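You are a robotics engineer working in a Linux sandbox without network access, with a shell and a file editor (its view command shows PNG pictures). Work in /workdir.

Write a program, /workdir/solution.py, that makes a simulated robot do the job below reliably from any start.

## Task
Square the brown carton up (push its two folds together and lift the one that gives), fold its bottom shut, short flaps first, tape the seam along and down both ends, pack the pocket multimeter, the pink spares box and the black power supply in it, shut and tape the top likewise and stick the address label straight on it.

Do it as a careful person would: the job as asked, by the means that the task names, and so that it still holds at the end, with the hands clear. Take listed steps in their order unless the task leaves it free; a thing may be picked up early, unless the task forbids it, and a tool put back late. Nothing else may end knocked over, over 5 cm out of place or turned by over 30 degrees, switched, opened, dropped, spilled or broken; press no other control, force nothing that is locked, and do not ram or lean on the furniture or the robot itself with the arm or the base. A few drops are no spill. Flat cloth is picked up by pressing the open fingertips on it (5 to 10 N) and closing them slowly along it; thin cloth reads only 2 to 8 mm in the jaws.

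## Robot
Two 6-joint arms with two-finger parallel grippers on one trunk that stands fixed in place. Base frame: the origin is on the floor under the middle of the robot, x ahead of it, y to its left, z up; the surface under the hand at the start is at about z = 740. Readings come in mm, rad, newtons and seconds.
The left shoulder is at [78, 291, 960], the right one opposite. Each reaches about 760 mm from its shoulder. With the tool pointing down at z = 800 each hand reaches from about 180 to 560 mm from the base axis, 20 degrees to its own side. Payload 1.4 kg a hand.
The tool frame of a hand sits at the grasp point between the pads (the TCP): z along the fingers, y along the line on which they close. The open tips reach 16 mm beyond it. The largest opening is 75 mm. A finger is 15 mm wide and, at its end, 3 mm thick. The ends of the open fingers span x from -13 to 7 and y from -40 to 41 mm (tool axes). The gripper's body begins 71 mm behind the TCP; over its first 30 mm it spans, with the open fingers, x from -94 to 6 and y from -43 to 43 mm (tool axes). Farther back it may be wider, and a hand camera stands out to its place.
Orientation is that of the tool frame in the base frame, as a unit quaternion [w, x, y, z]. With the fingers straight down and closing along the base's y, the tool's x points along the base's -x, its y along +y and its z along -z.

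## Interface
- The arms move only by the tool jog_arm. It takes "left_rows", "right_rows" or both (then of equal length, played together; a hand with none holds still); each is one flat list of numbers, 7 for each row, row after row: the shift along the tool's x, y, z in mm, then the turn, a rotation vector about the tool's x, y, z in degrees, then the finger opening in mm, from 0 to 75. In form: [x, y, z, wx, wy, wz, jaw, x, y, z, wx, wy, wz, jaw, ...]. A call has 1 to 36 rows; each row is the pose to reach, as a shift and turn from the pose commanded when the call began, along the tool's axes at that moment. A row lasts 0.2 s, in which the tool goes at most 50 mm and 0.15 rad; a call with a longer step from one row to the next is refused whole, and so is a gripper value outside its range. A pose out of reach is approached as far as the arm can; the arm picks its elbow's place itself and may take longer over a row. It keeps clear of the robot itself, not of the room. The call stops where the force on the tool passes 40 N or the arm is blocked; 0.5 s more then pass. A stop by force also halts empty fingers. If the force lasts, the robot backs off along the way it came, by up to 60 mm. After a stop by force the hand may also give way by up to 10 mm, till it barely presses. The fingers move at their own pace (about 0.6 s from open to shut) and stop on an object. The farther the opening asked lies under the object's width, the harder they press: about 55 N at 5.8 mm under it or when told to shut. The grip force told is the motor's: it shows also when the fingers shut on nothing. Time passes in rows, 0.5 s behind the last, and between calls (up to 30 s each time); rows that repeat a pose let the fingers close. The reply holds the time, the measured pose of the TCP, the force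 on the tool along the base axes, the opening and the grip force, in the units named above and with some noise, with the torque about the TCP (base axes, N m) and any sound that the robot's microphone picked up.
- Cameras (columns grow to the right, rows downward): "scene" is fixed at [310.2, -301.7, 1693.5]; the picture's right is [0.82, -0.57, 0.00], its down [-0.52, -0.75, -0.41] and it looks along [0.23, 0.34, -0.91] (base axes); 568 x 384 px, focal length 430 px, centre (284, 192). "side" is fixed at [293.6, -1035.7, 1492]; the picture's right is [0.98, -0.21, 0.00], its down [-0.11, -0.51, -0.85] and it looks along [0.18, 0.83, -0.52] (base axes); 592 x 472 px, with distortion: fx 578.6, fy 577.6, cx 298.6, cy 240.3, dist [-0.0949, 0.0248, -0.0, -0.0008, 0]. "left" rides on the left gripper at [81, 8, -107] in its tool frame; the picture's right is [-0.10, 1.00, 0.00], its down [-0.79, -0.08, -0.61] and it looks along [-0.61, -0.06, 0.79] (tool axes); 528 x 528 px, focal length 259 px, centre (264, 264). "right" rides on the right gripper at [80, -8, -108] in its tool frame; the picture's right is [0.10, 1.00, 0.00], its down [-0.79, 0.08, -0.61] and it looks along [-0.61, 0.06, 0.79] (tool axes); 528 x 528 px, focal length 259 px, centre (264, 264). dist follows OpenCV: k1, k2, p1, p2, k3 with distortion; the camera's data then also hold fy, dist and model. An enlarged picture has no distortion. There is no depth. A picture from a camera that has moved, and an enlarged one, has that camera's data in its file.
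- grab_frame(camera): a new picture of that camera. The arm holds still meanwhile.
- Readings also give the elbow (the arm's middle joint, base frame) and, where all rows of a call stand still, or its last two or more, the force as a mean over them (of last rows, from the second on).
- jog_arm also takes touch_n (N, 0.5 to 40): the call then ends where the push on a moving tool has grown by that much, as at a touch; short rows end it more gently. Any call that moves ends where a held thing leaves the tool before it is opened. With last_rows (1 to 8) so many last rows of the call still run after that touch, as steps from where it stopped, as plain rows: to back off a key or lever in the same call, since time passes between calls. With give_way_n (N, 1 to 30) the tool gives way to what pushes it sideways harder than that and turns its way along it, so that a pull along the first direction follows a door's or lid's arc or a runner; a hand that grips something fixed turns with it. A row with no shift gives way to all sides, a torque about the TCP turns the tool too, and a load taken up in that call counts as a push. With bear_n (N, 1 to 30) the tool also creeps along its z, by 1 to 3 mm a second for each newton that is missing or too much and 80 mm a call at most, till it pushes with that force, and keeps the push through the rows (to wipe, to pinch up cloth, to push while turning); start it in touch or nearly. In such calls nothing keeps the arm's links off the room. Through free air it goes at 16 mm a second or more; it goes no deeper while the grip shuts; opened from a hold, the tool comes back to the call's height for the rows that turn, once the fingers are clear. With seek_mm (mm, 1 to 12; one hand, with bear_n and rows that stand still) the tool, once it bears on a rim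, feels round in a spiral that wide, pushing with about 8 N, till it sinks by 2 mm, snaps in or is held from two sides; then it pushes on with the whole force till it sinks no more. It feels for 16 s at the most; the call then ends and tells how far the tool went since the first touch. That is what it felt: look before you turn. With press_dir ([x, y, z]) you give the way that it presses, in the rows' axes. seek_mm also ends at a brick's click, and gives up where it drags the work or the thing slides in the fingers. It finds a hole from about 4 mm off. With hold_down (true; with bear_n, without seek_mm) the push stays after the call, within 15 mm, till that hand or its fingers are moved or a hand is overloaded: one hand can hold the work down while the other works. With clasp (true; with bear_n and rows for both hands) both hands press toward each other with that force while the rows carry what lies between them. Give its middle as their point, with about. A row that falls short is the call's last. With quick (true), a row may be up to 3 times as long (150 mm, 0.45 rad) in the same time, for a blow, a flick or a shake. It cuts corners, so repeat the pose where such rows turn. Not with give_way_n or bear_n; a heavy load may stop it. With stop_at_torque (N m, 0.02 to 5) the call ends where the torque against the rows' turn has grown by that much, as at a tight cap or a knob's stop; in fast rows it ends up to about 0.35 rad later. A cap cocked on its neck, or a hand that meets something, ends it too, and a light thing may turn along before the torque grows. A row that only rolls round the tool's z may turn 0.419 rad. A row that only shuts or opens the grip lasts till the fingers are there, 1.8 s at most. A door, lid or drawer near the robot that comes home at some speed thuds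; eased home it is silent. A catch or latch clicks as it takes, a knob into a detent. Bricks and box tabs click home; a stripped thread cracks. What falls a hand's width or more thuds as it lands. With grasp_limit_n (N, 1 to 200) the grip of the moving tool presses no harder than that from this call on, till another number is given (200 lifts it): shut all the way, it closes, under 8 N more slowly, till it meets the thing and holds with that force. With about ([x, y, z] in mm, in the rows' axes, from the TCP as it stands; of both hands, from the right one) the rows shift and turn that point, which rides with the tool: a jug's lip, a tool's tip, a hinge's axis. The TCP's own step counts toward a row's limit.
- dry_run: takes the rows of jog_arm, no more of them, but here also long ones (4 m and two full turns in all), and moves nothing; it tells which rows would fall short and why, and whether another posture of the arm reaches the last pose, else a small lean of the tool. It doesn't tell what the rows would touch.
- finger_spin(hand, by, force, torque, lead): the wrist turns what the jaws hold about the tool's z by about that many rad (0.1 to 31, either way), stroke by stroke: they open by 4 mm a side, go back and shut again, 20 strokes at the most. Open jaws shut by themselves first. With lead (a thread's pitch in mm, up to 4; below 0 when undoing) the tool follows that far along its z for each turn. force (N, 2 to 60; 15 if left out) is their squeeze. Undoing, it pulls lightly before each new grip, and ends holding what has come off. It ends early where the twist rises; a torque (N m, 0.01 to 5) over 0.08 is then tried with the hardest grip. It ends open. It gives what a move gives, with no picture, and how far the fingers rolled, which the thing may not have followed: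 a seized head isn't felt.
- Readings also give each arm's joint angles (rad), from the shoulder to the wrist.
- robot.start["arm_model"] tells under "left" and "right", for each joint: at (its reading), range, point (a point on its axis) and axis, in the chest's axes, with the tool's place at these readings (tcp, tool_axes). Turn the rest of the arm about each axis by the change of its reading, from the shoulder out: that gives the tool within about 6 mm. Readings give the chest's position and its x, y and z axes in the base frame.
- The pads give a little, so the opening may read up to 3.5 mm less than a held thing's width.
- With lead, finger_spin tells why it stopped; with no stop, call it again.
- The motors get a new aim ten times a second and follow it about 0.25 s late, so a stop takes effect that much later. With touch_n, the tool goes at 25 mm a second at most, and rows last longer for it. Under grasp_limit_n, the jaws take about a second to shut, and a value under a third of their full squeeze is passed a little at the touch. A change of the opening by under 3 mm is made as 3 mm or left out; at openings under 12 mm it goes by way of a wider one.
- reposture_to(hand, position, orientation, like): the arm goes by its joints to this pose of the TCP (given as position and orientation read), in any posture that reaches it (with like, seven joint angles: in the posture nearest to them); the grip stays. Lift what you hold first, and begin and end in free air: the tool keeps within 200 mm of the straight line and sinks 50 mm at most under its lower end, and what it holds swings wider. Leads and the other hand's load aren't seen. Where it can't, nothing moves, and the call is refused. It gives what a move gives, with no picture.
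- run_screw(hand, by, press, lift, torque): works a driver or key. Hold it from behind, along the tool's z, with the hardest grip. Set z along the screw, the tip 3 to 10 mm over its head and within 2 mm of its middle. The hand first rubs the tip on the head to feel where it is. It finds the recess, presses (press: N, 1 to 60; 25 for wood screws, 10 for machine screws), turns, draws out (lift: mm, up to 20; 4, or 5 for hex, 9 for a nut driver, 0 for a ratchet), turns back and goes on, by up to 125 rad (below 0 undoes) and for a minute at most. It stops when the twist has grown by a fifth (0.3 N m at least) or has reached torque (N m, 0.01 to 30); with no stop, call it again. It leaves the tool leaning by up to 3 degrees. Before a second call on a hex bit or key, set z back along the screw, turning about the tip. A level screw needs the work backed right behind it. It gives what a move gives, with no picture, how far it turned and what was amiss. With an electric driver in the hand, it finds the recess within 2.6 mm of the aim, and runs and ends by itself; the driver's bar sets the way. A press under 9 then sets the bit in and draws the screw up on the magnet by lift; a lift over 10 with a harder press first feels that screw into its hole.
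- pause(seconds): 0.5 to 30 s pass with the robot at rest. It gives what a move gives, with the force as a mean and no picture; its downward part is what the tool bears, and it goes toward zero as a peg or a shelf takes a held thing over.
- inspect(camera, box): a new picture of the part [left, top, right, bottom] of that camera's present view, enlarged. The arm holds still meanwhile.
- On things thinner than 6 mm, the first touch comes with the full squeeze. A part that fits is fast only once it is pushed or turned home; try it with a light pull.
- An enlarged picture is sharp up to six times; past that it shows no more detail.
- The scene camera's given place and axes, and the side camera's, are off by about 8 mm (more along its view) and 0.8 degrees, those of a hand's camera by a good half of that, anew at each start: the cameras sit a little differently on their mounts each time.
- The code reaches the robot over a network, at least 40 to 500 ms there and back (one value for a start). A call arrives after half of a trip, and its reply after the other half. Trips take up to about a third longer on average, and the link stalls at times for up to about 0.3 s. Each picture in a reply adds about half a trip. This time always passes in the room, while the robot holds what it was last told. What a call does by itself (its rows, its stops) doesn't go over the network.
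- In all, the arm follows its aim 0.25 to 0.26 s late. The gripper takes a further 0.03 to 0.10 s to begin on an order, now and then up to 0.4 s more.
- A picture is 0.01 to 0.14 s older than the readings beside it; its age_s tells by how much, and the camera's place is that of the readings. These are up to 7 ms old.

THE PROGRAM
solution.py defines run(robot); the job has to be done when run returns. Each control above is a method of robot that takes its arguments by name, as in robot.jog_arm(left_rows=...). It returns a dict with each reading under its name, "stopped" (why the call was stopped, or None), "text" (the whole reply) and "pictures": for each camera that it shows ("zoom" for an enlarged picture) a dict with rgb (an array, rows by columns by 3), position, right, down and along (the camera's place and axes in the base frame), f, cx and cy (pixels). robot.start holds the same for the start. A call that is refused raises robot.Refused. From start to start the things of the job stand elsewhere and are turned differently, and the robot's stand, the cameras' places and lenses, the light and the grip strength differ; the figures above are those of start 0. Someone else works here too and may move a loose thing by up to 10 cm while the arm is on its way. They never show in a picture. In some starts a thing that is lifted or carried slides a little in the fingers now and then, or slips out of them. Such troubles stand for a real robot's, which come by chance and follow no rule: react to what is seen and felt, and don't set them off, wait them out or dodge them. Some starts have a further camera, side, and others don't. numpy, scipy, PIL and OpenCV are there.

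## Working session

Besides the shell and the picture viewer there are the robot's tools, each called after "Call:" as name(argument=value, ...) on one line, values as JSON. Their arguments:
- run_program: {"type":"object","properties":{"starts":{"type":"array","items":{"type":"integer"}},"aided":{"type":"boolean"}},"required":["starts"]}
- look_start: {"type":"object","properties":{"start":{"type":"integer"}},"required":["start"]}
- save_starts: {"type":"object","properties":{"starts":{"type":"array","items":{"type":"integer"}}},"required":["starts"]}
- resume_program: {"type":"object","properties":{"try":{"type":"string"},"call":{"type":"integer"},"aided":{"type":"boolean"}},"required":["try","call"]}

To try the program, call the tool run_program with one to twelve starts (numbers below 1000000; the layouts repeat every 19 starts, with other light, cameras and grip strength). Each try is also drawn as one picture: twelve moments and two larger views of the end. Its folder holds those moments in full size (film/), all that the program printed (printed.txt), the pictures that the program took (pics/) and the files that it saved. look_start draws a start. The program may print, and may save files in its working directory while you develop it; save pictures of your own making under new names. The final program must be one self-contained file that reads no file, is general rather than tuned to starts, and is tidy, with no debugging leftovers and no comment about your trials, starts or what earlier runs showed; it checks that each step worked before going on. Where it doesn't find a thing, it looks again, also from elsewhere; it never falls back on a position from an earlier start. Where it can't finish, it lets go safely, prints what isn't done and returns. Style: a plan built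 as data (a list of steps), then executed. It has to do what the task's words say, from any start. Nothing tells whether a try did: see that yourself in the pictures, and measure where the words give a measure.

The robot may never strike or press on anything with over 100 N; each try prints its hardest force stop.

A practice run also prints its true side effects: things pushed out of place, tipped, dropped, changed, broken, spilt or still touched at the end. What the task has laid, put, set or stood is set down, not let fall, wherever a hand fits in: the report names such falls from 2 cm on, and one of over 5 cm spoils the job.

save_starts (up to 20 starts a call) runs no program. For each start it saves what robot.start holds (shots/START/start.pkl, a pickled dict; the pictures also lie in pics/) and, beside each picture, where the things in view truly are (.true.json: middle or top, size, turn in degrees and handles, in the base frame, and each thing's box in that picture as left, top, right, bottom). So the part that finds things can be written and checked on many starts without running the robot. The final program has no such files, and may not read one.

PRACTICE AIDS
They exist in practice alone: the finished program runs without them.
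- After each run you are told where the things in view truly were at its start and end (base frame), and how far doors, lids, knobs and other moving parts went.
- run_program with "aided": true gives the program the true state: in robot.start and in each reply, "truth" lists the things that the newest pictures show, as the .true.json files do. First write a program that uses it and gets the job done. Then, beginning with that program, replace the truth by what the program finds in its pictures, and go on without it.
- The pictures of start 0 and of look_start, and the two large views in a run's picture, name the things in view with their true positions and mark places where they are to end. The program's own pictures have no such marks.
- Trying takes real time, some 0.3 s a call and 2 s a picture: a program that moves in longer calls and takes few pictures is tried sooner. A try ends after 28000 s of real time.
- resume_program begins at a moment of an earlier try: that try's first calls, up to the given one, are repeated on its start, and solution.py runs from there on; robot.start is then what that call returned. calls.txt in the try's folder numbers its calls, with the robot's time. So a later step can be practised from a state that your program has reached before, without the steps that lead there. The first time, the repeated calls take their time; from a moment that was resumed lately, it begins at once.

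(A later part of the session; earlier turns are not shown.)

Call:
run_program(starts=[5], aided=true)

```text
start 5: the program ran to its end; ended at 2 s after 9 calls; force stops 0; side effects: none; picture: runs/002_start5/film.png
truly, at the start (base frame, mm): brown carton middle [412.0, -267.0, 742.0], turned -102.0 degrees; pocket multimeter middle [314.0, 98.0, 754.0], turned -68.0 degrees; brown carton inside top [371.0, -258.0, 818.0], turned -102.0 degrees; pink spares box middle [327.0, -11.0, 754.0], turned 8.0 degrees; black power supply middle [549.0, -103.0, 755.0], turned 123.0 degrees; address label middle [488.0, 32.0, 815.0], turned -64.0 degrees; brown carton left bottom flap middle [339.0, -215.0, 748.0], turned to 0.0 degrees (shut 90.0, open 0.0); brown carton front bottom flap middle [328.0, -248.0, 742.0], turned to 0.0 degrees (shut 90.0, open 0.0); brown carton left wall middle [420.0, -232.0, 748.0], turned to 2.0 degrees (shut 90.0, open 0.0); brown carton back bottom flap middle [296.0, -395.0, 751.0], turned to 0.0 degrees (shut 90.0, open 0.0); brown carton back wall middle [380.0, -413.0, 751.0], turned to 178.0 degrees (shut 90.0, open 0.0); brown carton right bottom flap middle [292.0, -430.0, 744.0], turned to -0.0 degrees (shut 90.0, open 0.0); brown carton left top flap middle [501.0, -250.0, 748.0], turned to 0.0 degrees (shut 90.0, open 0.0); brown carton front top flap middle [497.0, -285.0, 742.0], turned to 0.0 degrees (shut 90.0, open 0.0); label feeder middle [511.0, 43.0, 777.0], turned -64.0 degrees; brown carton right wall middle [373.0, -448.0, 744.0], turned to 2.0 degrees (shut 90.0, open 0.0)
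truly, at the end (base frame, mm): brown carton middle [412.0, -267.0, 742.0], turned -102.0 degrees; pocket multimeter middle [314.0, 98.0, 754.0], turned -68.0 degrees; brown carton inside top [371.0, -258.0, 818.0], turned -102.0 degrees; pink spares box middle [327.0, -11.0, 754.0], turned 8.0 degrees; black power supply middle [549.0, -103.0, 755.0], turned 123.0 degrees; address label middle [488.0, 32.0, 815.0], turned -64.0 degrees; brown carton left bottom flap middle [339.0, -215.0, 748.0], turned to 0.0 degrees (shut 90.0, open 0.0); brown carton front bottom flap middle [328.0, -248.0, 742.0], turned to 0.0 degrees (shut 90.0, open 0.0); brown carton left wall middle [420.0, -232.0, 748.0], turned to 2.0 degrees (shut 90.0, open 0.0); brown carton back bottom flap middle [296.0, -395.0, 751.0], turned to 0.0 degrees (shut 90.0, open 0.0); brown carton back wall middle [380.0, -413.0, 751.0], turned to 178.0 degrees (shut 90.0, open 0.0); brown carton right bottom flap middle [292.0, -430.0, 744.0], turned to -0.0 degrees (shut 90.0, open 0.0); brown carton left top flap middle [501.0, -250.0, 748.0], turned to 0.0 degrees (shut 90.0, open 0.0); brown carton front top flap middle [497.0, -285.0, 742.0], turned to 0.0 degrees (shut 90.0, open 0.0); label feeder middle [511.0, 43.0, 777.0], turned -64.0 degrees; brown carton right wall middle [373.0, -448.0, 744.0], turned to 2.0 degrees (shut 90.0, open 0.0)
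truly, parts that move: brown carton left bottom flap turns from 90 (shut) to 0 (open) degrees: 0 at the start, 0 to 0 on the way, 0 at the end; brown carton front bottom flap turns from 90 (shut) to 0 (open) degrees: 0 at the start, 0 to 0 on the way, 0 at the end; brown carton left wall turns from 90 (shut) to 0 (open) degrees: 2 at the start, 2 to 2 on the way, 2 at the end; brown carton back bottom flap turns from 90 (shut) to 0 (open) degrees: 0 at the start, 0 to 0 on the way, 0 at the end; brown carton back wall turns from 90 (shut) to 0 (open) degrees: 178 at the start, 178 to 178 on the way, 178 at the end; brown carton right bottom flap turns from 90 (shut) to 0 (open) degrees: -0 at the start, -0 to -0 on the way, -0 at the end; brown carton left top flap turns from 90 (shut) to 0 (open) degrees: 0 at the start, 0 to 0 on the way, 0 at the end; brown carton front top flap turns from 90 (shut) to 0 (open) degrees: 0 at the start, 0 to 0 on the way, 0 at the end
, 754.0], "size": [50.0, 90.0, 28.0], "yaw": 8.0, "tilt": 0, "foot_top_z": [740.0, 768.0]}, {"name": "black power supply", "centre": [549.0, -103.0, 755.0], "size": [45.0, 80.0, 30.0], "yaw": 123.0, "tilt": 0, "foot_top_z": [740.0, 770.0]}, {"name": "address label", "centre": [488.0, 32.0, 815.0], "size": [76.0, 114.0, 0.0], "yaw": -64.0, "tilt": 0, "foot_top_z": [814.0, 816.0]}, {"name": "brown carton left bottom flap", "centre": [339.0, -215.0, 748.0], "handles": [[305.0, -232.0, 749.0]], "moves": "turns", "axis": [-0.21, -0.98, 0.03], "pivot": [377.0, -223.0, 748.0], "now": 0.0, "shut_open": [90.0, 0.0]}, {"name": "brown carton front bottom flap", "centre": [328.0, -248.0, 742.0], "handles": [[307.0, -207.0, 742.0]], "moves": "turns", "axis": [0.21, 0.98, 0.0], "pivot": [365.0, -256.0, 742.0], "now":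 0.0, "shut_open": [90.0, 0.0]}, {"name": "brown carton left wall", "centre": [420.0, -232.0, 748.0], "moves": "turns", "axis": [-0.98, 0.21, 0.0], "pivot": [404.0, -306.0, 749.0], "now": 2.0, "shut_open": [90.0, 0.0]}, {"name": "brown carton back bottom flap", "centre": [296.0, -395.0, 751.0], "handles": [[259.0, -423.0, 751.0]], "moves": "turns", "axis": [-0.21, -0.98, 0.0], "pivot": [333.0, -403.0, 751.0], "now": 0.0, "shut_open": [90.0, 0.0]}, {"name": "brown carton back wall", "centre": [380.0, -413.0, 751.0], "moves": "turns", "axis": [-0.98, 0.21, 0.0], "pivot": [357.0, -520.0, 749.0], "now": 178.0, "shut_open": [90.0, 0.0]}, {"name": "brown carton right bottom flap", "centre": [292.0, -430.0, 744.0], "handles": [[268.0, -400.0, 744.0]], "moves": "turns", "axis": [0.21, 0.98, -0.03], "pivot": [330.0, -438.0, 744.0], "now": -0.0, "shut_open": [90.0, 0.0]}, {"name": "brown carton left top flap", "centre": [501.0, -250.0, 748.0], "handles": [[530.0, -256.0, 748.0]], "moves": "turns", "axis": [0.21, 0.98, -0.03], "pivot": [463.0, -242.0, 748.0], "now": 0.0, "shut_open": [90.0, 0.0]}, {"name": "brown carton front top flap", "centre": [497.0, -285.0, 742.0], "handles": [[526.0, -291.0, 742.0]], "moves": "turns", "axis": [-0.21, -0.98, 0.0], "pivot": [460.0, -277.0, 742.0], "now": 0.0, "shut_open": [90.0, 0.0]}, {"name": "label feeder", "centre": [511.0, 43.0, 777.0], "size": [120.0, 118.0, 75.0], "yaw": -64.0, "tilt": 0, "foot_top_z": [740.0, 815.0]}, {"name": "brown carton right wall", "centre": [373.0, -448.0, 744.0], "moves": "turns", "axis": [-0.98, 0.21, 0.0], "pivot": [389.0, -374.0, 743.0], "now": 2.0, "shut_open": [90.0, 0.0]}]
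['Refused', 'start']
```

```bash
cd /workdir; ls -R runs/002_start5 | head -50; head -c 3000 runs/002_start5/printed.txt; cat runs/002_start5/calls.txt
```

```text
runs/002_start5:
calls.txt
carton.png
film
film.png
gun.png
gun2.png
hand.png
label.png
leaf.png
leaf1.png
leaf2.png
leaf3.png
pics
printed.txt
solution.py

runs/002_start5/film:
00_0s.png
01_0s.png
02_0s.png
03_0s.png
04_0s.png
05_0s.png
06_2s.png
07_2s.png
08_2s.png
09_2s.png
10_2s.png
11_2s.png

runs/002_start5/pics:
000_left.json
000_left.png
000_right.json
000_right.png
000_scene.json
000_scene.png
000_side.json
000_side.png
001_zoom.json
001_zoom.png
002_zoom.json
002_zoom.png
003_zoom.json
003_zoom.png
004_zoom.json
004_zoom.png
005_zoom.json
005_zoom.png
leaf {'position': array([  15.6, -781.4, 1390.9]), 'right': array([ 0.7877, -0.616 ,  0.    ]), 'down': array([-0.3997, -0.5111, -0.7609]), 'along': array([ 0.4687,  0.5994, -0.6489]), 'f': 984.9, 'cx': 61.5, 'cy': 354.0, 'age_s': 0.102, 'rgb': (476, 592, 3)}
1.70 times; it has an f, cx and cy of its own
dict_keys(['stopped', 'text', '1.70 times; it has an f, cx and cy of its own', 'truth', 'pictures'])
leaf1 {'position': array([  15.6, -781.4, 1390.9]), 'right': array([ 0.7877, -0.616 ,  0.    ]), 'down': array([-0.3997, -0.5111, -0.7609]), 'along': array([ 0.4687,  0.5994, -0.6489]), 'f': 2045.4, 'cx': -230.9, 'cy': 726.0, 'age_s': 0.121, 'rgb': (476, 592, 3)}
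leaf2 {'position': array([  15.6, -781.4, 1390.9]), 'right': array([ 0.7877, -0.616 ,  0.    ]), 'down': array([-0.3997, -0.5111, -0.7609]), 'along': array([ 0.4687,  0.5994, -0.6489]), 'f': 2038.9, 'cx': -506.0, 'cy': 584.1, 'age_s': 0.117, 'rgb': (476, 592, 3)}
leaf3 {'position': array([  15.6, -781.4, 1390.9]), 'right': array([ 0.7877, -0.616 ,  0.    ]), 'down': array([-0.3997, -0.5111, -0.7609]), 'along': array([ 0.4687,  0.5994, -0.6489]), 'f': 1933.6, 'cx': -208.1, 'cy': 375.4, 'age_s': 0.112, 'rgb': (476, 592, 3)}
gun {'position': array([  15.6, -781.4, 1390.9]), 'right': array([ 0.7877, -0.616 ,  0.    ]), 'down': array([-0.3997, -0.5111, -0.7609]), 'along': array([ 0.4687,  0.5994, -0.6489]), 'f': 1611.0, 'cx': -275.6, 'cy': -196.2, 'age_s': 0.108, 'rgb': (476, 592, 3)}
hand {'position': array([  15.6, -781.4, 1390.9]), 'right': array([ 0.7877, -0.616 ,  0.    ]), 'down': array([-0.3997, -0.5111, -0.7609]), 'along': array([ 0.4687,  0.5994, -0.6489]), 'f': 1218.8, 'cx': 497.7, 'cy': 497.9, 'age_s': 0.1, 'rgb': (476, 592, 3)}
carton {'position': array([  15.6, -781.4, 1390.9]), 'right': array([ 0.7877, -0.616 ,  0.    ]), 'down': array([-0.3997, -0.5111, -0.7609]), 'along': array([ 0.4687,  0.5994, -0.6489]), 'f': 1123.7, 'cx': 232.8, 'cy': 59.4, 'age_s': 0.115, 'rgb': (476, 592, 3)}
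gun2 {'position': array([ 663.2, -283.9, 1711.7]), 'right': array([0.2794, 0.9602, 0.    ]), 'down': array([ 0.9361, -0.2724, -0.2224]), 'along': array([-0.2135,  0.0621, -0.975 ]), 'f': 1100.9, 'cx': 592.7, 'cy': -16.7, 'age_s': 0.098, 'rgb': (384, 568, 3)}
label {'position': array([ 663.2, -283.9, 1711.7]), 'right': array([0.2794, 0.9602, 0.    ]), 'down': array([ 0.9361, -0.2724, -0.2224]), 'along': array([-0.2135,  0.0621, -0.975 ]), 'f': 1558.2, 'cx': -147.3, 'cy': 242.2, 'age_s': 0.117, 'rgb': (384, 568, 3)}
[{"name": "brown carton", "centre": [412.0, -267.0, 742.0], "size": [220.0, 96.0, 4.0], "yaw": -102.0, "tilt": 0, "foot_top_z": [740.0, 743.0]}, {"name": "pocket multimeter", "centre": [314.0, 98.0, 754.0], "size": [55.0, 105.0, 29.0], "yaw": -68.0, "tilt": 0, "foot_top_z": [740.0, 769.0]}, {"name": "brown carton inside", "top": [371.0, -258.0, 818.0], "size": [208.0, 138.0], "yaw": -102.0}, {"name": "pink spares box", "centre": [327.0, -11.0, 754.0], "size": [50.0, 90.0, 28.0], "yaw": 8.0,1 0.1 s inspect
2 0.3 s inspect
3 0.5 s inspect
4 0.7 s inspect
5 1.0 s inspect
6 1.2 s inspect
7 1.5 s inspect
8 1.7 s inspect
9 1.9 s inspect
```

View /workdir/runs/002_start5/leaf.png

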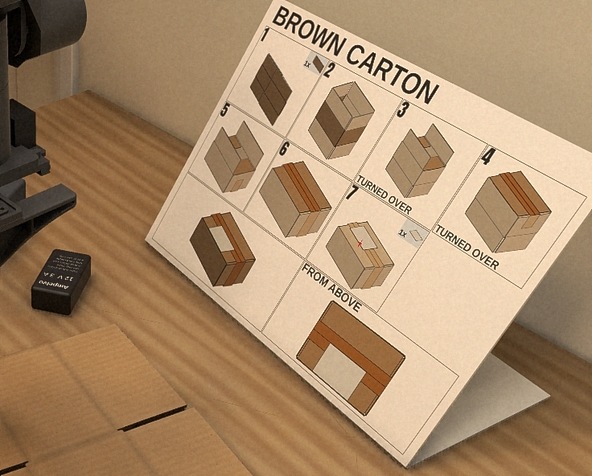

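```bash
cd /workdir; cat > tools/mont.py <<'E'
import sys
from PIL import Image
def mont(files,out,cols=2,scale=1.0):
    ims=[Image.open(f).convert('RGB') for f in files]
    w=int(max(i.width for i in ims)*scale);h=int(max(i.height for i in ims)*scale)
    rows=(len(ims)+cols-1)//cols
    W=Image.new('RGB',(w*cols,h*rows))
    for j,i in enumerate(ims):
        W.paste(i.resize((int(i.width*scale),int(i.height*scale)),Image.LANCZOS),((j%cols)*w,(j//cols)*h))
    W.save(out)
if __name__=='__main__':
    mont(sys.argv[4:],sys.argv[1],int(sys.argv[2]),float(sys.argv[3]))
E
cd runs/002_start5; python3 ../../tools/mont.py ../../v/a.png 3 1 leaf1.png leaf2.png leaf3.png gun.png hand.png carton.png gun2.png label.png
```

```text
(no output)
```

View /workdir/v/a.png

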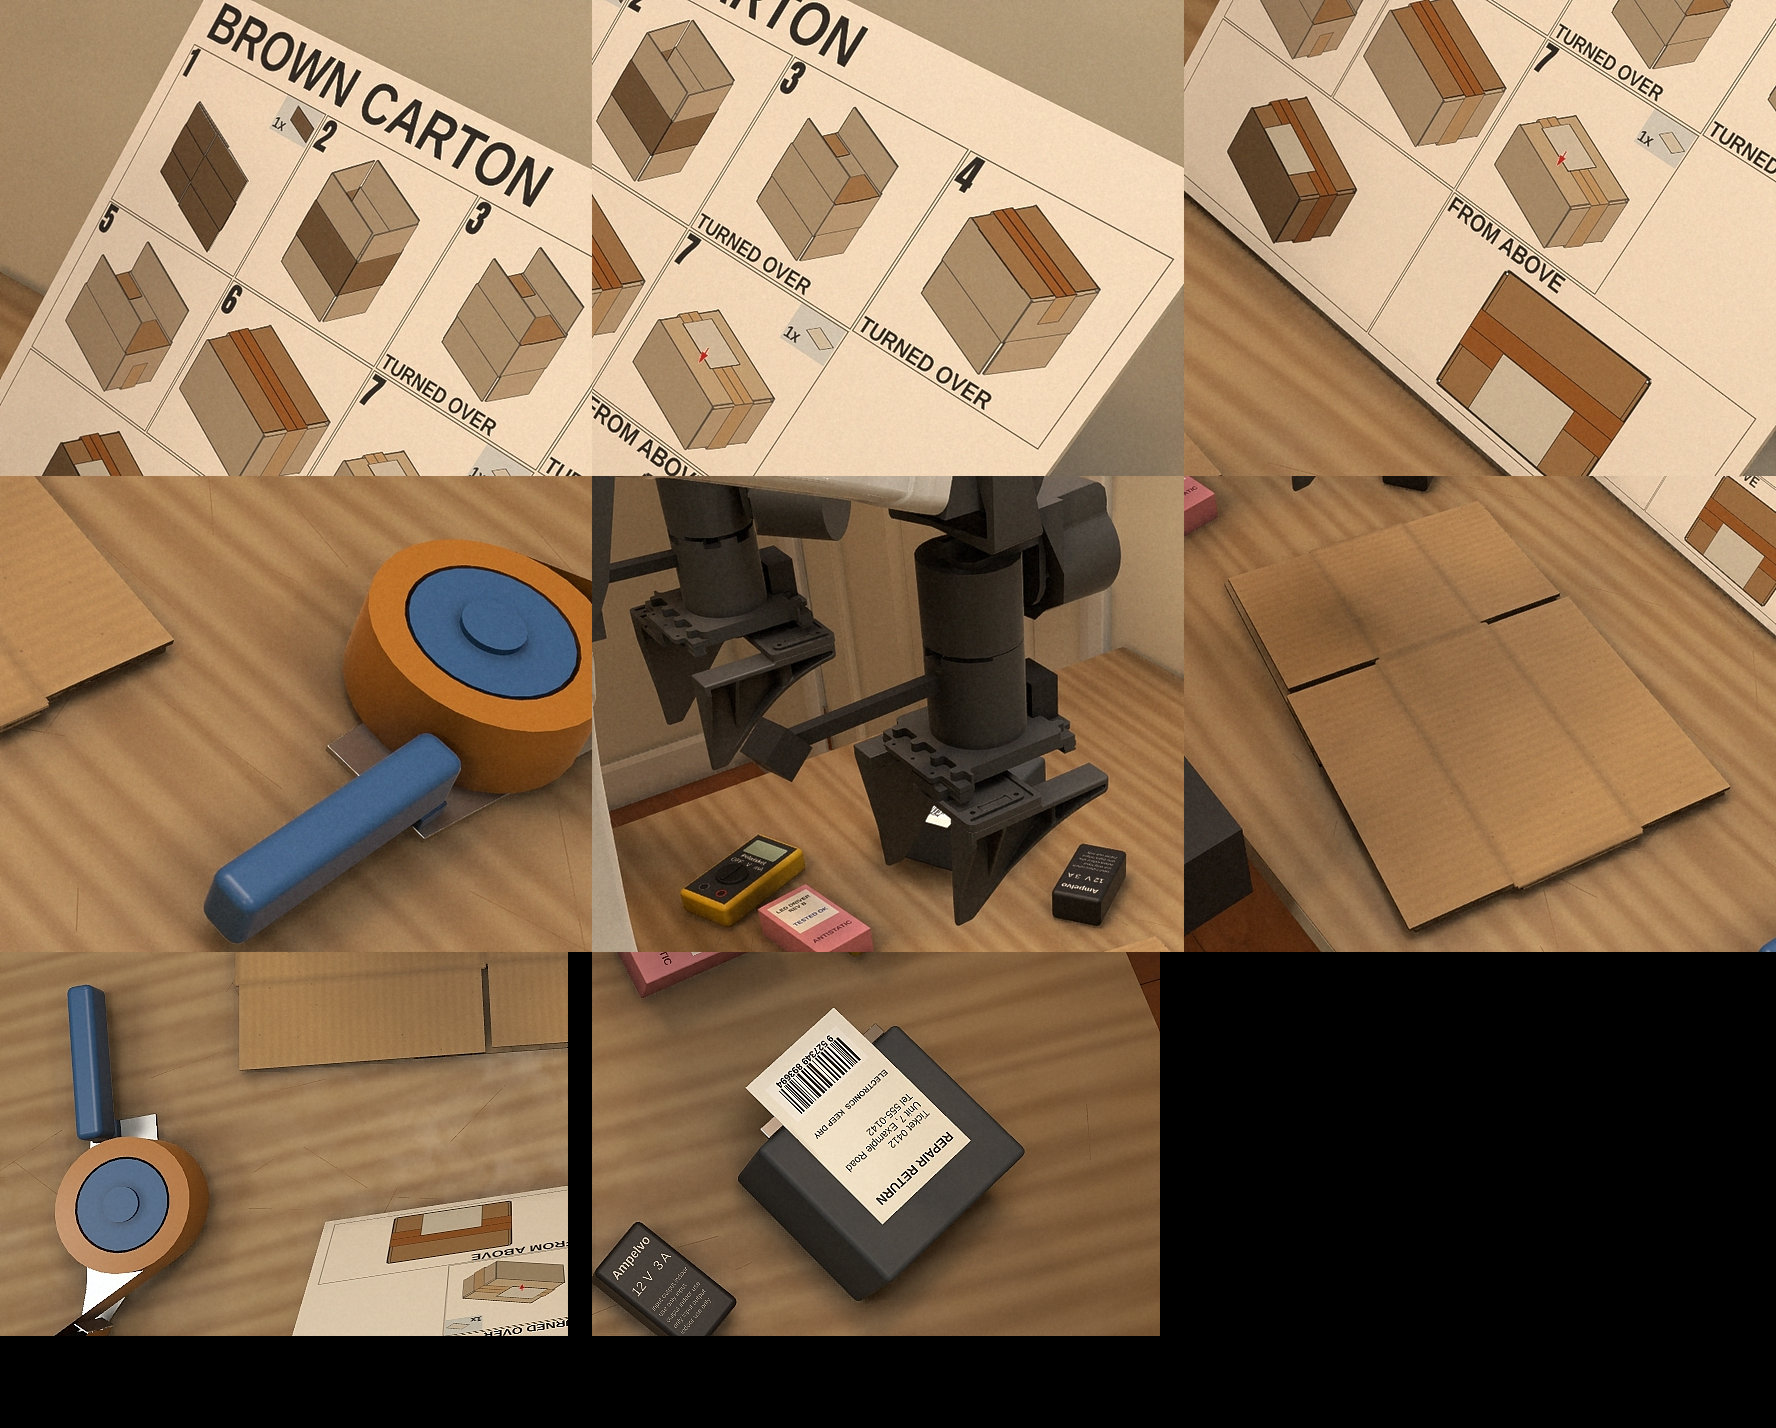

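```bash
cd /workdir; python3 - <<'E'
import json,glob,collections
c=collections.Counter()
ex={}
for f in glob.glob('shots/*/pics/*.true.json'):
    d=json.load(open(f))
    for x in d['things']:
        c[x['name']]+=1; ex[x['name']]=x
    ks=d.keys()
print(ks)
for n in c: print(n,c[n],ex[n] if 'flap' not in n and 'wall' not in n else '')
E
cat > solution.py <<'E'
import numpy as np, json
from PIL import Image
import cv2
def run(robot):
    def z(cam, box, name):
        r = robot.inspect(camera=cam, box=box)
        p = r['pictures']['zoom']
        Image.fromarray(p['rgb']).save(name+'.png')
        return r
    for cam in ('side','scene'):
        im=robot.start['pictures'][cam]['rgb'].astype(int)
        m=(im[...,2]>im[...,0]+20)&(im[...,2]>im[...,1]+8)
        ys,xs=np.nonzero(m)
        if len(xs)<50: continue
        H,W=m.shape
        cx,cy=np.median(xs),np.median(ys)
        for i,(dx,dy,s) in enumerate([(10,0,100),(60,-10,50),(-30,30,50)] if cam=='side' else [(0,0,90),(0,45,40),(0,-45,40)]):
            b=[int(max(0,cx+dx-s)),int(max(0,cy+dy-s*.75)),int(min(W,cx+dx+s)),int(min(H,cy+dy+s*.75))]
            try: z(cam,b,f'{cam}{i}')
            except robot.Refused as e: print(e)
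E
```

```text
dict_keys(['time_s', 'things'])
brown carton 64 {'name': 'brown carton', 'centre': [321.0, -202.0, 742.0], 'size': [220.0, 96.0, 4.0], 'yaw': -101.0, 'tilt': 0, 'foot_top_z': [740.0, 743.0], 'box': [91, 141, 119, 217]}
pocket multimeter 76 {'name': 'pocket multimeter', 'centre': [311.0, 192.0, 754.0], 'size': [55.0, 105.0, 29.0], 'yaw': -145.0, 'tilt': 0, 'foot_top_z': [740.0, 769.0], 'box': [288, 74, 399, 184]}
brown carton inside 76 {'name': 'brown carton inside', 'top': [280.0, -194.0, 818.0], 'size': [208.0, 138.0], 'yaw': -101.0}
pink spares box 76 {'name': 'pink spares box', 'centre': [278.0, 38.0, 754.0], 'size': [50.0, 90.0, 28.0], 'yaw': -130.0, 'tilt': 0, 'foot_top_z': [740.0, 768.0], 'box': [152, 53, 236, 170]}
black power supply 76 {'name': 'black power supply', 'centre': [399.0, -10.0, 755.0], 'size': [45.0, 80.0, 30.0], 'yaw': 79.0, 'tilt': 0, 'foot_top_z': [740.0, 770.0], 'box': [159, 188, 203, 251]}
address label 76 {'name': 'address label', 'centre': [542.0, 63.0, 815.0], 'size': [76.0, 114.0, 0.0], 'yaw': -115.0, 'tilt': 0, 'foot_top_z': [814.0, 816.0], 'box': [216, 288, 286, 343]}
brown carton left wall 76 
brown carton left bottom flap 76 
brown carton front bottom flap 76 
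label feeder 28 {'name': 'label feeder', 'centre': [566.0, 52.0, 777.0], 'size': [120.0, 118.0, 75.0], 'yaw': -115.0, 'tilt': 0, 'foot_top_z': [740.0, 815.0], 'box': [201, 266, 290, 352]}
brown carton left top flap 76 
brown carton front top flap 76 
brown carton back wall 76 
brown carton back bottom flap 76 
brown carton back top flap 60 
brown carton right wall 56 
brown carton right bottom flap 52 
carton leaflet 8 {'name': 'carton leaflet', 'centre': [702.0, -235.0, 873.0], 'size': [420.0, 193.0, 265.0], 'yaw': -85.0, 'tilt': 0, 'foot_top_z': [740.0, 1005.0], 'box': [0, 328, 62, 480]}
brown carton right top flap 12 
```

Call:
run_program(starts=[3,7])

```text
start 3: the program ran to its end; ended at 3 s after 6 calls; force stops 0; side effects: none; picture: runs/003_start3/film.png
truly, at the start (base frame, mm): brown carton middle [360.0, -172.0, 742.0], turned -93.0 degrees; pocket multimeter middle [281.0, 144.0, 754.0], turned -89.0 degrees; brown carton inside top [318.0, -170.0, 818.0], turned -93.0 degrees; pink spares box middle [283.0, 43.0, 754.0], turned 11.0 degrees; black power supply middle [408.0, 39.0, 755.0], turned -84.0 degrees; address label middle [397.0, 182.0, 815.0], turned -101.0 degrees; brown carton left wall middle [362.0, -137.0, 748.0], turned to 2.0 degrees (shut 90.0, open 0.0); brown carton left bottom flap middle [280.0, -133.0, 748.0], turned to 0.0 degrees (shut 90.0, open 0.0); brown carton front bottom flap middle [274.0, -168.0, 742.0], turned to 0.0 degrees (shut 90.0, open 0.0); label feeder middle [422.0, 177.0, 777.0], turned -101.0 degrees; brown carton left top flap middle [444.0, -141.0, 748.0], turned to 0.0 degrees (shut 90.0, open 0.0); brown carton front top flap middle [446.0, -177.0, 742.0], turned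 to 0.0 degrees (shut 90.0, open 0.0); brown carton back wall middle [353.0, -322.0, 751.0], turned to 178.0 degrees (shut 90.0, open 0.0); brown carton back bottom flap middle [267.0, -318.0, 751.0], turned to 0.0 degrees (shut 90.0, open 0.0); brown carton back top flap middle [439.0, -326.0, 751.0], turned to 0.0 degrees (shut 90.0, open 0.0); brown carton right wall middle [351.0, -357.0, 744.0], turned to 2.0 degrees (shut 90.0, open 0.0)
truly, at the end (base frame, mm): brown carton middle [360.0, -172.0, 742.0], turned -93.0 degrees; pocket multimeter middle [281.0, 144.0, 754.0], turned -89.0 degrees; brown carton inside top [318.0, -170.0, 818.0], turned -93.0 degrees; pink spares box middle [283.0, 43.0, 754.0], turned 11.0 degrees; black power supply middle [408.0, 39.0, 755.0], turned -84.0 degrees; address label middle [397.0, 182.0, 815.0], turned -101.0 degrees; brown carton left wall middle [362.0, -137.0, 748.0], turned to 2.0 degrees (shut 90.0, open 0.0); brown carton left bottom flap middle [280.0, -133.0, 748.0], turned to 0.0 degrees (shut 90.0, open 0.0); brown carton front bottom flap middle [274.0, -168.0, 742.0], turned to 0.0 degrees (shut 90.0, open 0.0); label feeder middle [422.0, 177.0, 777.0], turned -101.0 degrees; brown carton left top flap middle [444.0, -141.0, 748.0], turned to 0.0 degrees (shut 90.0, open 0.0); brown carton front top flap middle [446.0, -177.0, 742.0], turned to 0.0 degrees (shut 90.0, open 0.0); brown carton back wall middle [353.0, -322.0, 751.0], turned to 178.0 degrees (shut 90.0, open 0.0); brown carton back bottom flap middle [267.0, -318.0, 751.0], turned to 0.0 degrees (shut 90.0, open 0.0); brown carton back top flap middle [439.0, -326.0, 751.0], turned to 0.0 degrees (shut 90.0, open 0.0); brown carton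 right wall middle [351.0, -357.0, 744.0], turned to 2.0 degrees (shut 90.0, open 0.0)
truly, parts that move: brown carton left wall turns from 90 (shut) to 0 (open) degrees: 2 at the start, 2 to 2 on the way, 2 at the end; brown carton left bottom flap turns from 90 (shut) to 0 (open) degrees: 0 at the start, 0 to 0 on the way, 0 at the end; brown carton front bottom flap turns from 90 (shut) to 0 (open) degrees: 0 at the start, 0 to 0 on the way, 0 at the end; brown carton left top flap turns from 90 (shut) to 0 (open) degrees: 0 at the start, 0 to 0 on the way, 0 at the end; brown carton front top flap turns from 90 (shut) to 0 (open) degrees: 0 at the start, 0 to 0 on the way, 0 at the end; brown carton back wall turns from 90 (shut) to 0 (open) degrees: 178 at the start, 178 to 178 on the way, 178 at the end; brown carton back bottom flap turns from 90 (shut) to 0 (open) degrees: 0 at the start, 0 to 0 on the way, 0 at the end; brown carton back top flap turns from 90 (shut) to 0 (open) degrees: 0 at the start, 0 to 0 on the way, 0 at the end

start 7: the program ran to its end; ended at 3 s after 6 calls; force stops 0; side effects: none; picture: runs/003_start7/film.png
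truly, at the start (base frame, mm): brown carton middle [439.0, -73.0, 742.0], turned -99.0 degrees; pocket multimeter middle [553.0, 270.0, 754.0], turned -11.0 degrees; brown carton inside top [397.0, -66.0, 818.0], turned -99.0 degrees; pink spares box middle [387.0, 138.0, 754.0], turned -158.0 degrees; black power supply middle [516.0, 125.0, 755.0], turned -108.0 degrees; address label middle [668.0, 159.0, 815.0], turned -85.0 degrees; brown carton front bottom flap middle [354.0, -59.0, 742.0], turned to 0.0 degrees (shut 90.0, open 0.0); brown carton left bottom flap middle [363.0, -25.0, 748.0], turned to 0.0 degrees (shut 90.0, open 0.0); brown carton back bottom flap middle [330.0, -207.0, 751.0], turned to 0.0 degrees (shut 90.0, open 0.0); brown carton left wall middle [445.0, -38.0, 748.0], turned to 2.0 degrees (shut 90.0, open 0.0); brown carton right bottom flap middle [328.0, -242.0, 744.0], turned to -0.0 degrees (shut 90.0, open 0.0); brown carton back wall middle [415.0, -221.0, 751.0], turned to 178.0 degrees (shut 90.0, open 0.0); brown carton right wall middle [409.0, -255.0, 744.0], turned to 2.0 degrees (shut 90.0, open 0.0); brown carton left top flap middle [526.0, -51.0, 748.0], turned to 0.0 degrees (shut 90.0, open 0.0); brown carton front top flap middle [524.0, -87.0, 742.0], turned to 0.0 degrees (shut 90.0, open 0.0); brown carton back top flap middle [500.0, -234.0, 751.0], turned to 0.0 degrees (shut 90.0, open 0.0)
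truly, at the end (base frame, mm): brown carton middle [439.0, -73.0, 742.0], turned -99.0 degrees; pocket multimeter middle [553.0, 270.0, 754.0], turned -11.0 degrees; brown carton inside top [397.0, -66.0, 818.0], turned -99.0 degrees; pink spares box middle [387.0, 138.0, 754.0], turned -158.0 degrees; black power supply middle [516.0, 125.0, 755.0], turned -108.0 degrees; address label middle [668.0, 159.0, 815.0], turned -85.0 degrees; brown carton front bottom flap middle [354.0, -59.0, 742.0], turned to 0.0 degrees (shut 90.0, open 0.0); brown carton left bottom flap middle [363.0, -25.0, 748.0], turned to 0.0 degrees (shut 90.0, open 0.0); brown carton back bottom flap middle [330.0, -207.0, 751.0], turned to 0.0 degrees (shut 90.0, open 0.0); brown carton left wall middle [445.0, -38.0, 748.0], turned to 2.0 degrees (shut 90.0, open 0.0); brown carton right bottom flap middle [328.0, -242.0, 744.0], turned to -0.0 degrees (shut 90.0, open 0.0); brown carton back wall middle [415.0, -221.0, 751.0], turned to 178.0 degrees (shut 90.0, open 0.0); brown carton right wall middle [409.0, -255.0, 744.0], turned to 2.0 degrees (shut 90.0, open 0.0); brown carton left top flap middle [526.0, -51.0, 748.0], turned to 0.0 degrees (shut 90.0, open 0.0); brown carton front top flap middle [524.0, -87.0, 742.0], turned to 0.0 degrees (shut 90.0, open 0.0); brown carton back top flap middle [500.0, -234.0, 751.0], turned to 0.0 degrees (shut 90.0, open 0.0)
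truly, parts that move: brown carton front bottom flap turns from 90 (shut) to 0 (open) degrees: 0 at the start, 0 to 0 on the way, 0 at the end; brown carton left bottom flap turns from 90 (shut) to 0 (open) degrees: 0 at the start, 0 to 0 on the way, 0 at the end; brown carton back bottom flap turns from 90 (shut) to 0 (open) degrees: 0 at the start, 0 to 0 on the way, 0 at the end; brown carton left wall turns from 90 (shut) to 0 (open) degrees: 2 at the start, 2 to 2 on the way, 2 at the end; brown carton right bottom flap turns from 90 (shut) to 0 (open) degrees: -0 at the start, -0 to -0 on the way, -0 at the end; brown carton back wall turns from 90 (shut) to 0 (open) degrees: 178 at the start, 178 to 178 on the way, 178 at the end; brown carton right wall turns from 90 (shut) to 0 (open) degrees: 2 at the start, 2 to 2 on the way, 2 at the end; brown carton left top flap turns from 90 (shut) to 0 (open) degrees: 0 at the start, 0 to 0 on the way, 0 at the end
```

```bash
cd /workdir; python3 tools/mont.py v/a.png 3 1 runs/003_start3/s*[012].png runs/003_start7/s*[012].png
```

```text
(no output)
```

View /workdir/v/a.png

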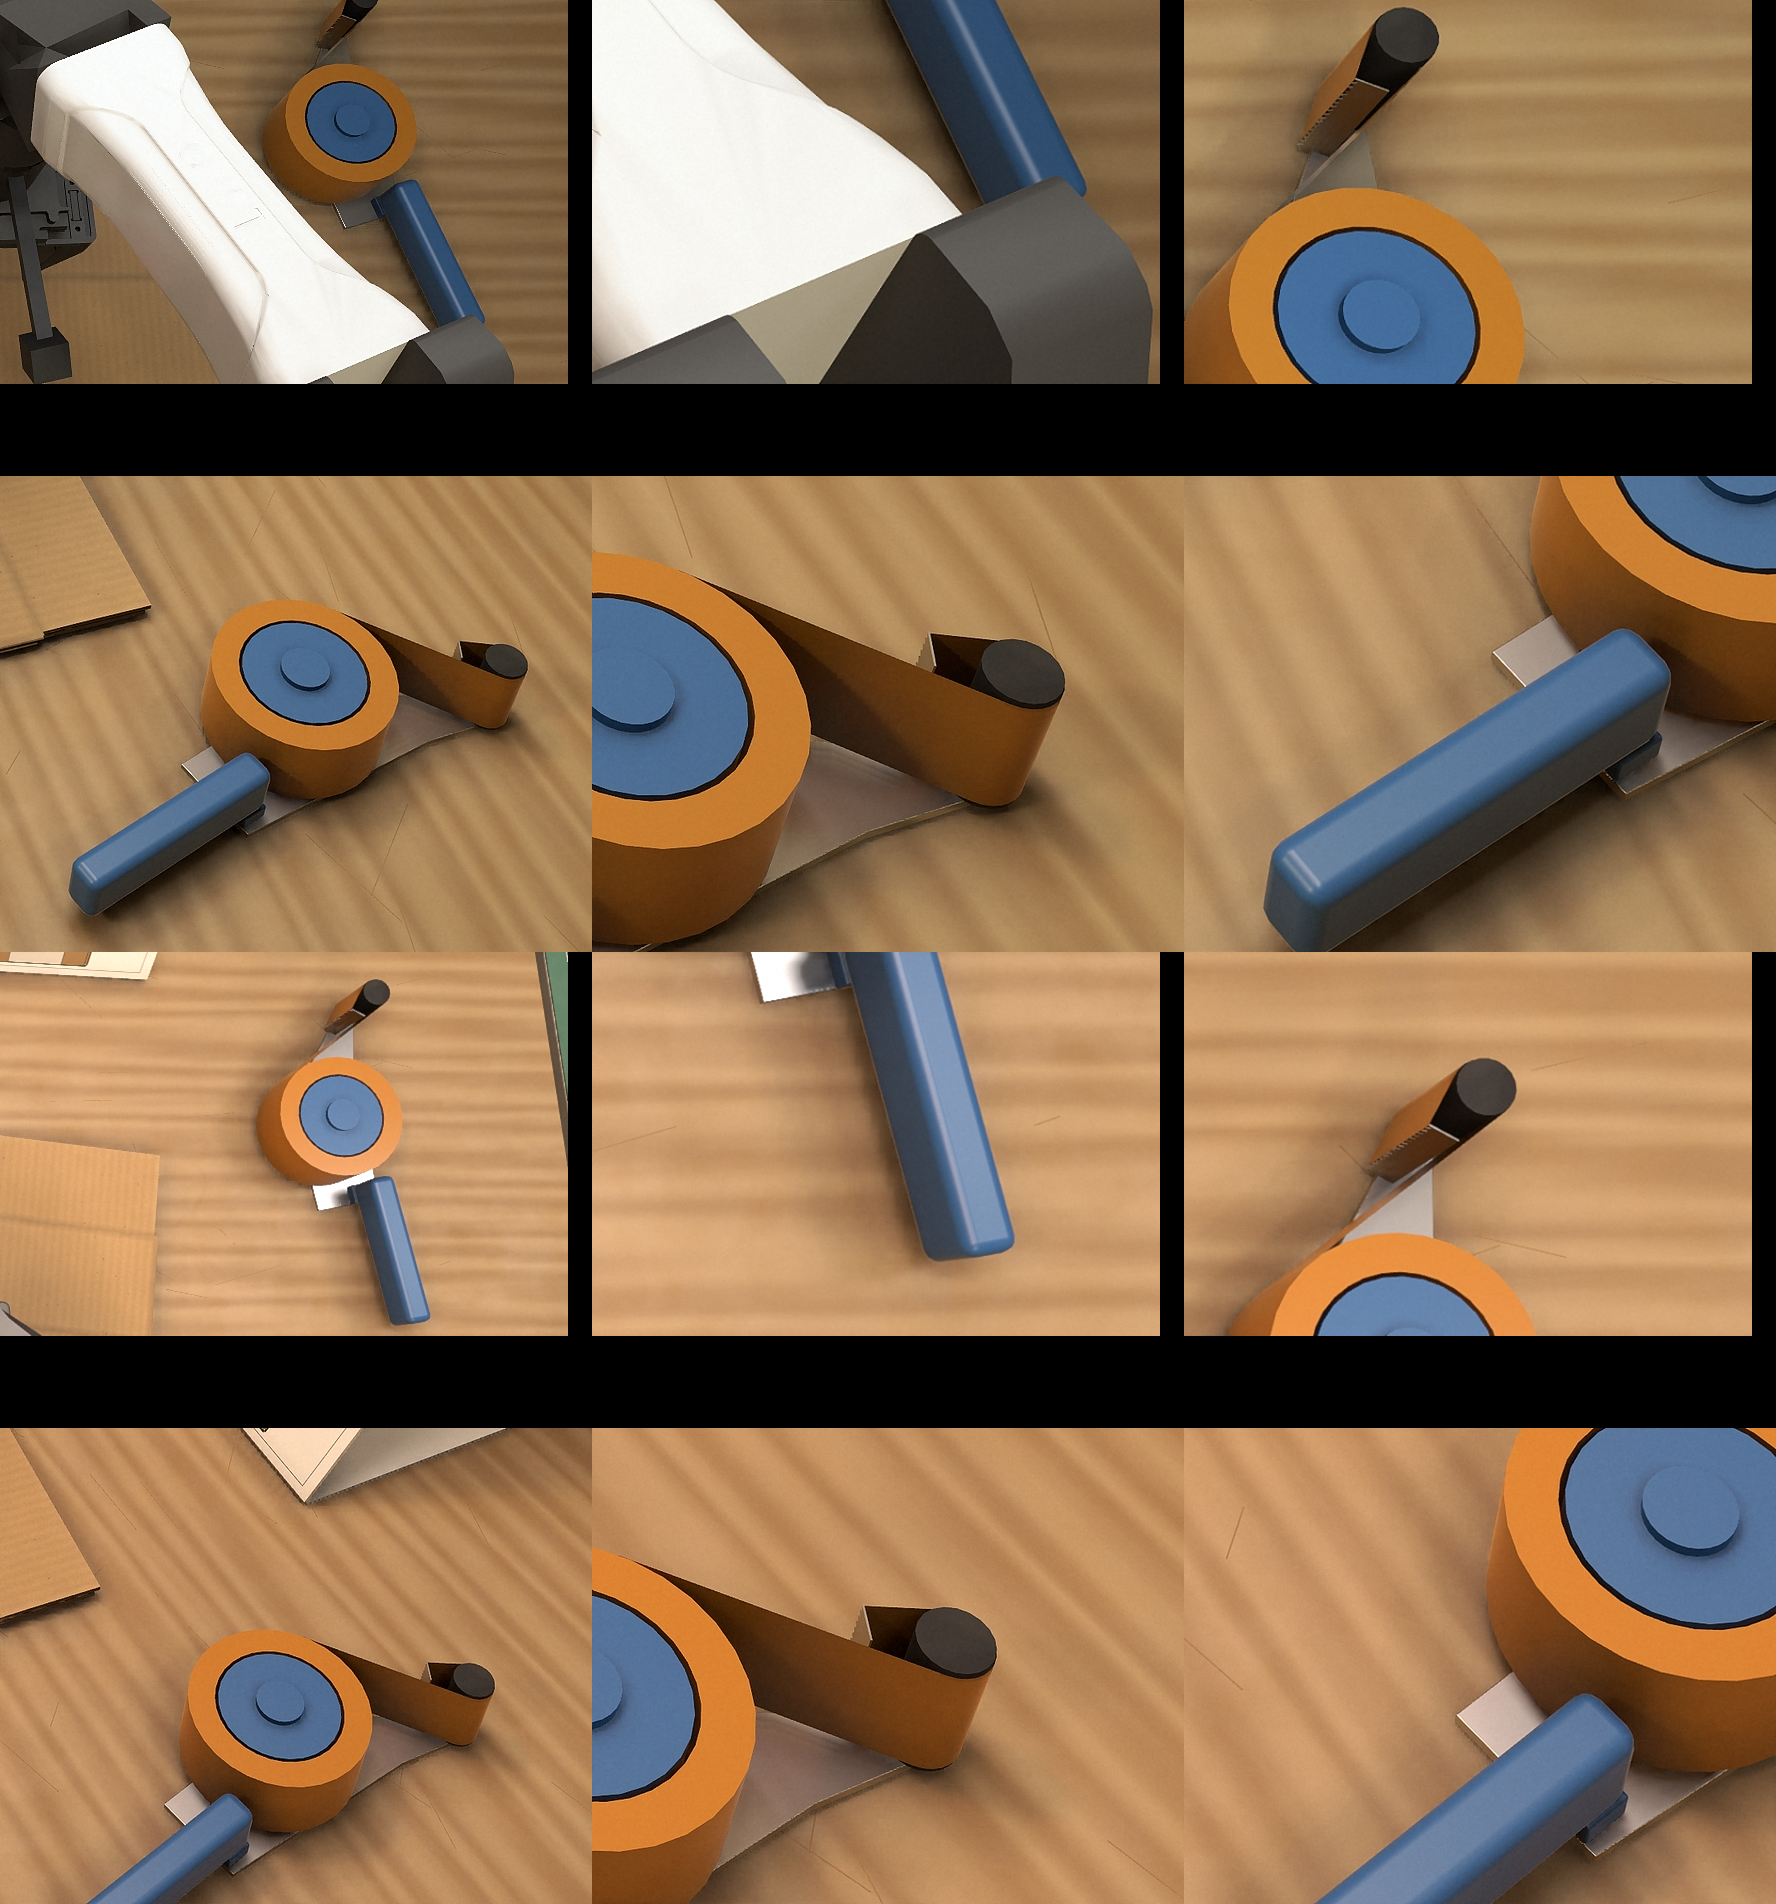

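```bash
cd /workdir; mkdir -p src; cat > src/base.py <<'E'
import math
import numpy as np
import cv2
from scipy.spatial.transform import Rotation

TABLE = 740.0
UP = np.array([0.0, 0.0, 1.0])
SIDES = ("left", "right")


def vec(*a):
    return np.array(a, float)


def unit(v):
    v = np.asarray(v, float)
    return v / np.linalg.norm(v)


def rot(axis, deg):
    return Rotation.from_rotvec(unit(axis) * math.radians(deg)).as_matrix()


def rotvec(R):
    return Rotation.from_matrix(R).as_rotvec()


def from_rotvec(w):
    return Rotation.from_rotvec(w).as_matrix()


def from_quat(q):
    return Rotation.from_quat([q[1], q[2], q[3], q[0]]).as_matrix()


def to_quat(R):
    x, y, z, w = Rotation.from_matrix(R).as_quat()
    return [w, x, y, z]


def frame(z, x=None, y=None):
    """Tool axes with the fingers along z and its x (or y) as near as can be to the given one."""
    z = unit(z)
    if x is None:
        x = np.cross(y, z)
    x = unit(np.asarray(x, float) - z * np.dot(x, z))
    return np.column_stack([x, np.cross(z, x), z])


def heading(deg):
    a = math.radians(deg)
    return vec(math.cos(a), math.sin(a), 0)


def bearing(v):
    return math.degrees(math.atan2(v[1], v[0]))


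def wrap(deg, period=360.0):
    return (deg + period / 2) % period - period / 2


UPPER, FORE, FORE_BEND, WRIST, HAND, CRANK = 264.0, 252.2, 0.2402, 73.7, 166.6, 43.5
LIMITS = np.array([[-2.58, 3.01], [-1.535, 2.059], [0.035, 3.054], [-1.535, 1.535], [0.035, 3.106], [-2.059, 2.059]])


def joints_for(side, p, R):
    """Joint angles (elbow up) for a tool pose, and their least distance from a limit (below 0: out of reach)."""
    s = 1.0 if side == "left" else -1.0
    w = p - R[:, 2] * HAND - R[:, 0] * CRANK - vec(60, 300 * s, 960)
    phi = math.atan2(w[1], w[0])
    r, n = vec(math.cos(phi), math.sin(phi), 0), vec(-math.sin(phi), math.cos(phi), 0)
    z = R[:, 2]
    pitch = math.atan2(z @ r, z[2]) % (2 * math.pi)
    link = r * math.sin(pitch) + UP * math.cos(pitch)
    yaw = math.asin(max(-1.0, min(1.0, z @ n)))
    a, b = w @ r - 20 - WRIST * math.sin(pitch), w[2] - WRIST * math.cos(pitch)
    d = math.hypot(a, b)
    c = (d * d - UPPER ** 2 - FORE ** 2) / (2 * UPPER * FORE)
    bend = math.acos(max(-1.0, min(1.0, c)))
    j2 = math.atan2(a, b) - math.atan2(FORE * math.sin(bend), UPPER + FORE * math.cos(bend))
    j3 = bend + FORE_BEND
    x0 = np.cross(n, link)
    roll = math.atan2(np.cross(x0, R[:, 0]) @ z, x0 @ R[:, 0])
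    q = vec(-s * phi, j2, j3, pitch - j2 - j3, math.pi / 2 + s * yaw, -s * roll)
    room = min(np.min(q - LIMITS[:, 0]), np.min(LIMITS[:, 1] - q), (UPPER + FORE - d) / 60.0)
    return q, room
E
python3 - <<'E'
exec(open('/workdir/src/base.py').read())
import pickle
for i in (0,2,8):
    s=pickle.load(open(f'/workdir/shots/{i}/start.pkl','rb'))
    for sd in SIDES:
        print(sd,np.round(joints_for(sd,np.array(s[sd+'_position']),from_quat(s[sd+'_orientation']))[0],3),s[sd+'_joint angles'])
E
cat > solution.py <<'E'
import numpy as np, json, os, sys, time
def run(robot):
    print(os.getcwd(), os.path.exists('/workdir/src/base.py'), os.cpu_count())
    def J(**k):
        t=time.time()
        r=robot.jog_arm(**k)
        print('---',round(time.time()-t,2), list(r['pictures'].keys()), r['stopped'], r['clock'],r['right_position'],r['right_orientation'],r['right_force'],r['right_joint angles'])
        return r
    r=J(right_rows=[0,0,20,0,0,0,75]); print(r['text']); print(r.keys())
    J(right_rows=[0,0,0,0,0,0,75]*3)
    J(right_rows=[0,0,-20,0,0,0,75])
    J(right_rows=[0,0,0,0,0,0,75]*3)
    J(right_rows=sum([[-20*i,0,0,0,0,0,75] for i in range(1,6)],[]))
    J(right_rows=[0,0,0,0,0,0,75]*3)
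    J(right_rows=sum([[0,0,0,5*i,0,0,75] for i in range(1,6)],[]))
    J(right_rows=sum([[0,0,0,-5*i,0,0,75] for i in range(1,6)],[]))
    J(right_rows=sum([[0,0,0,0,0,5*i,0] for i in range(1,6)],[]))
    J(right_rows=sum([[0,0,0,0,0,-5*i,0] for i in range(1,6)],[]))
    J(right_rows=sum([[0,0,30*i,0,0,0,0] for i in range(1,6)],[]))
    r=J(right_rows=sum([[0,0,4*i,0,0,0,0] for i in range(1,26)],[]),touch_n=4); print(r['text'])
    J(right_rows=[0,0,0,0,0,0,0]*3)
    J(right_rows=[0,0,-20,0,0,0,0])
    J(right_rows=[0,0,0,0,0,0,0]*3)
    r=J(right_rows=sum([[-40*i,0,-10*i,0,0,0,0] for i in range(1,10)],[])); print(r['text'])
    J(right_rows=sum([[20*i,0,0,0,0,0,0] for i in range(1,6)],[]))
    print(robot.dry_run(right_rows=[-500,0,0,0,0,0,0]))
    t=time.time(); r=robot.grab_frame(camera='right'); print(time.time()-t, r.keys(), r['text'])
E
```

```text
left [0.49  0.193 1.449 1.491 1.567 0.488] [0.489, 0.197, 0.0, 1.443, 1.494, 1.567, 0.487]
right [0.567 0.319 1.55  1.272 1.569 0.565] [0.565, 0.321, 0.0, 1.548, 1.272, 1.569, 0.564]
left [-0.519  0.076  1.735  1.327  1.58  -0.515] [-0.518, 0.077, 0.0, 1.735, 1.326, 1.581, -0.515]
right [0.538 0.268 1.475 1.394 1.567 0.536] [0.538, 0.269, 0.0, 1.473, 1.396, 1.566, 0.536]
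left [-0.673  0.066  1.7    1.37   1.581 -0.669] [-0.672, 0.068, 0.0, 1.698, 1.37, 1.58, -0.67]
right [0.771 0.299 1.479 1.359 1.575 0.767] [0.77, 0.298, 0.0, 1.478, 1.36, 1.574, 0.766]
```

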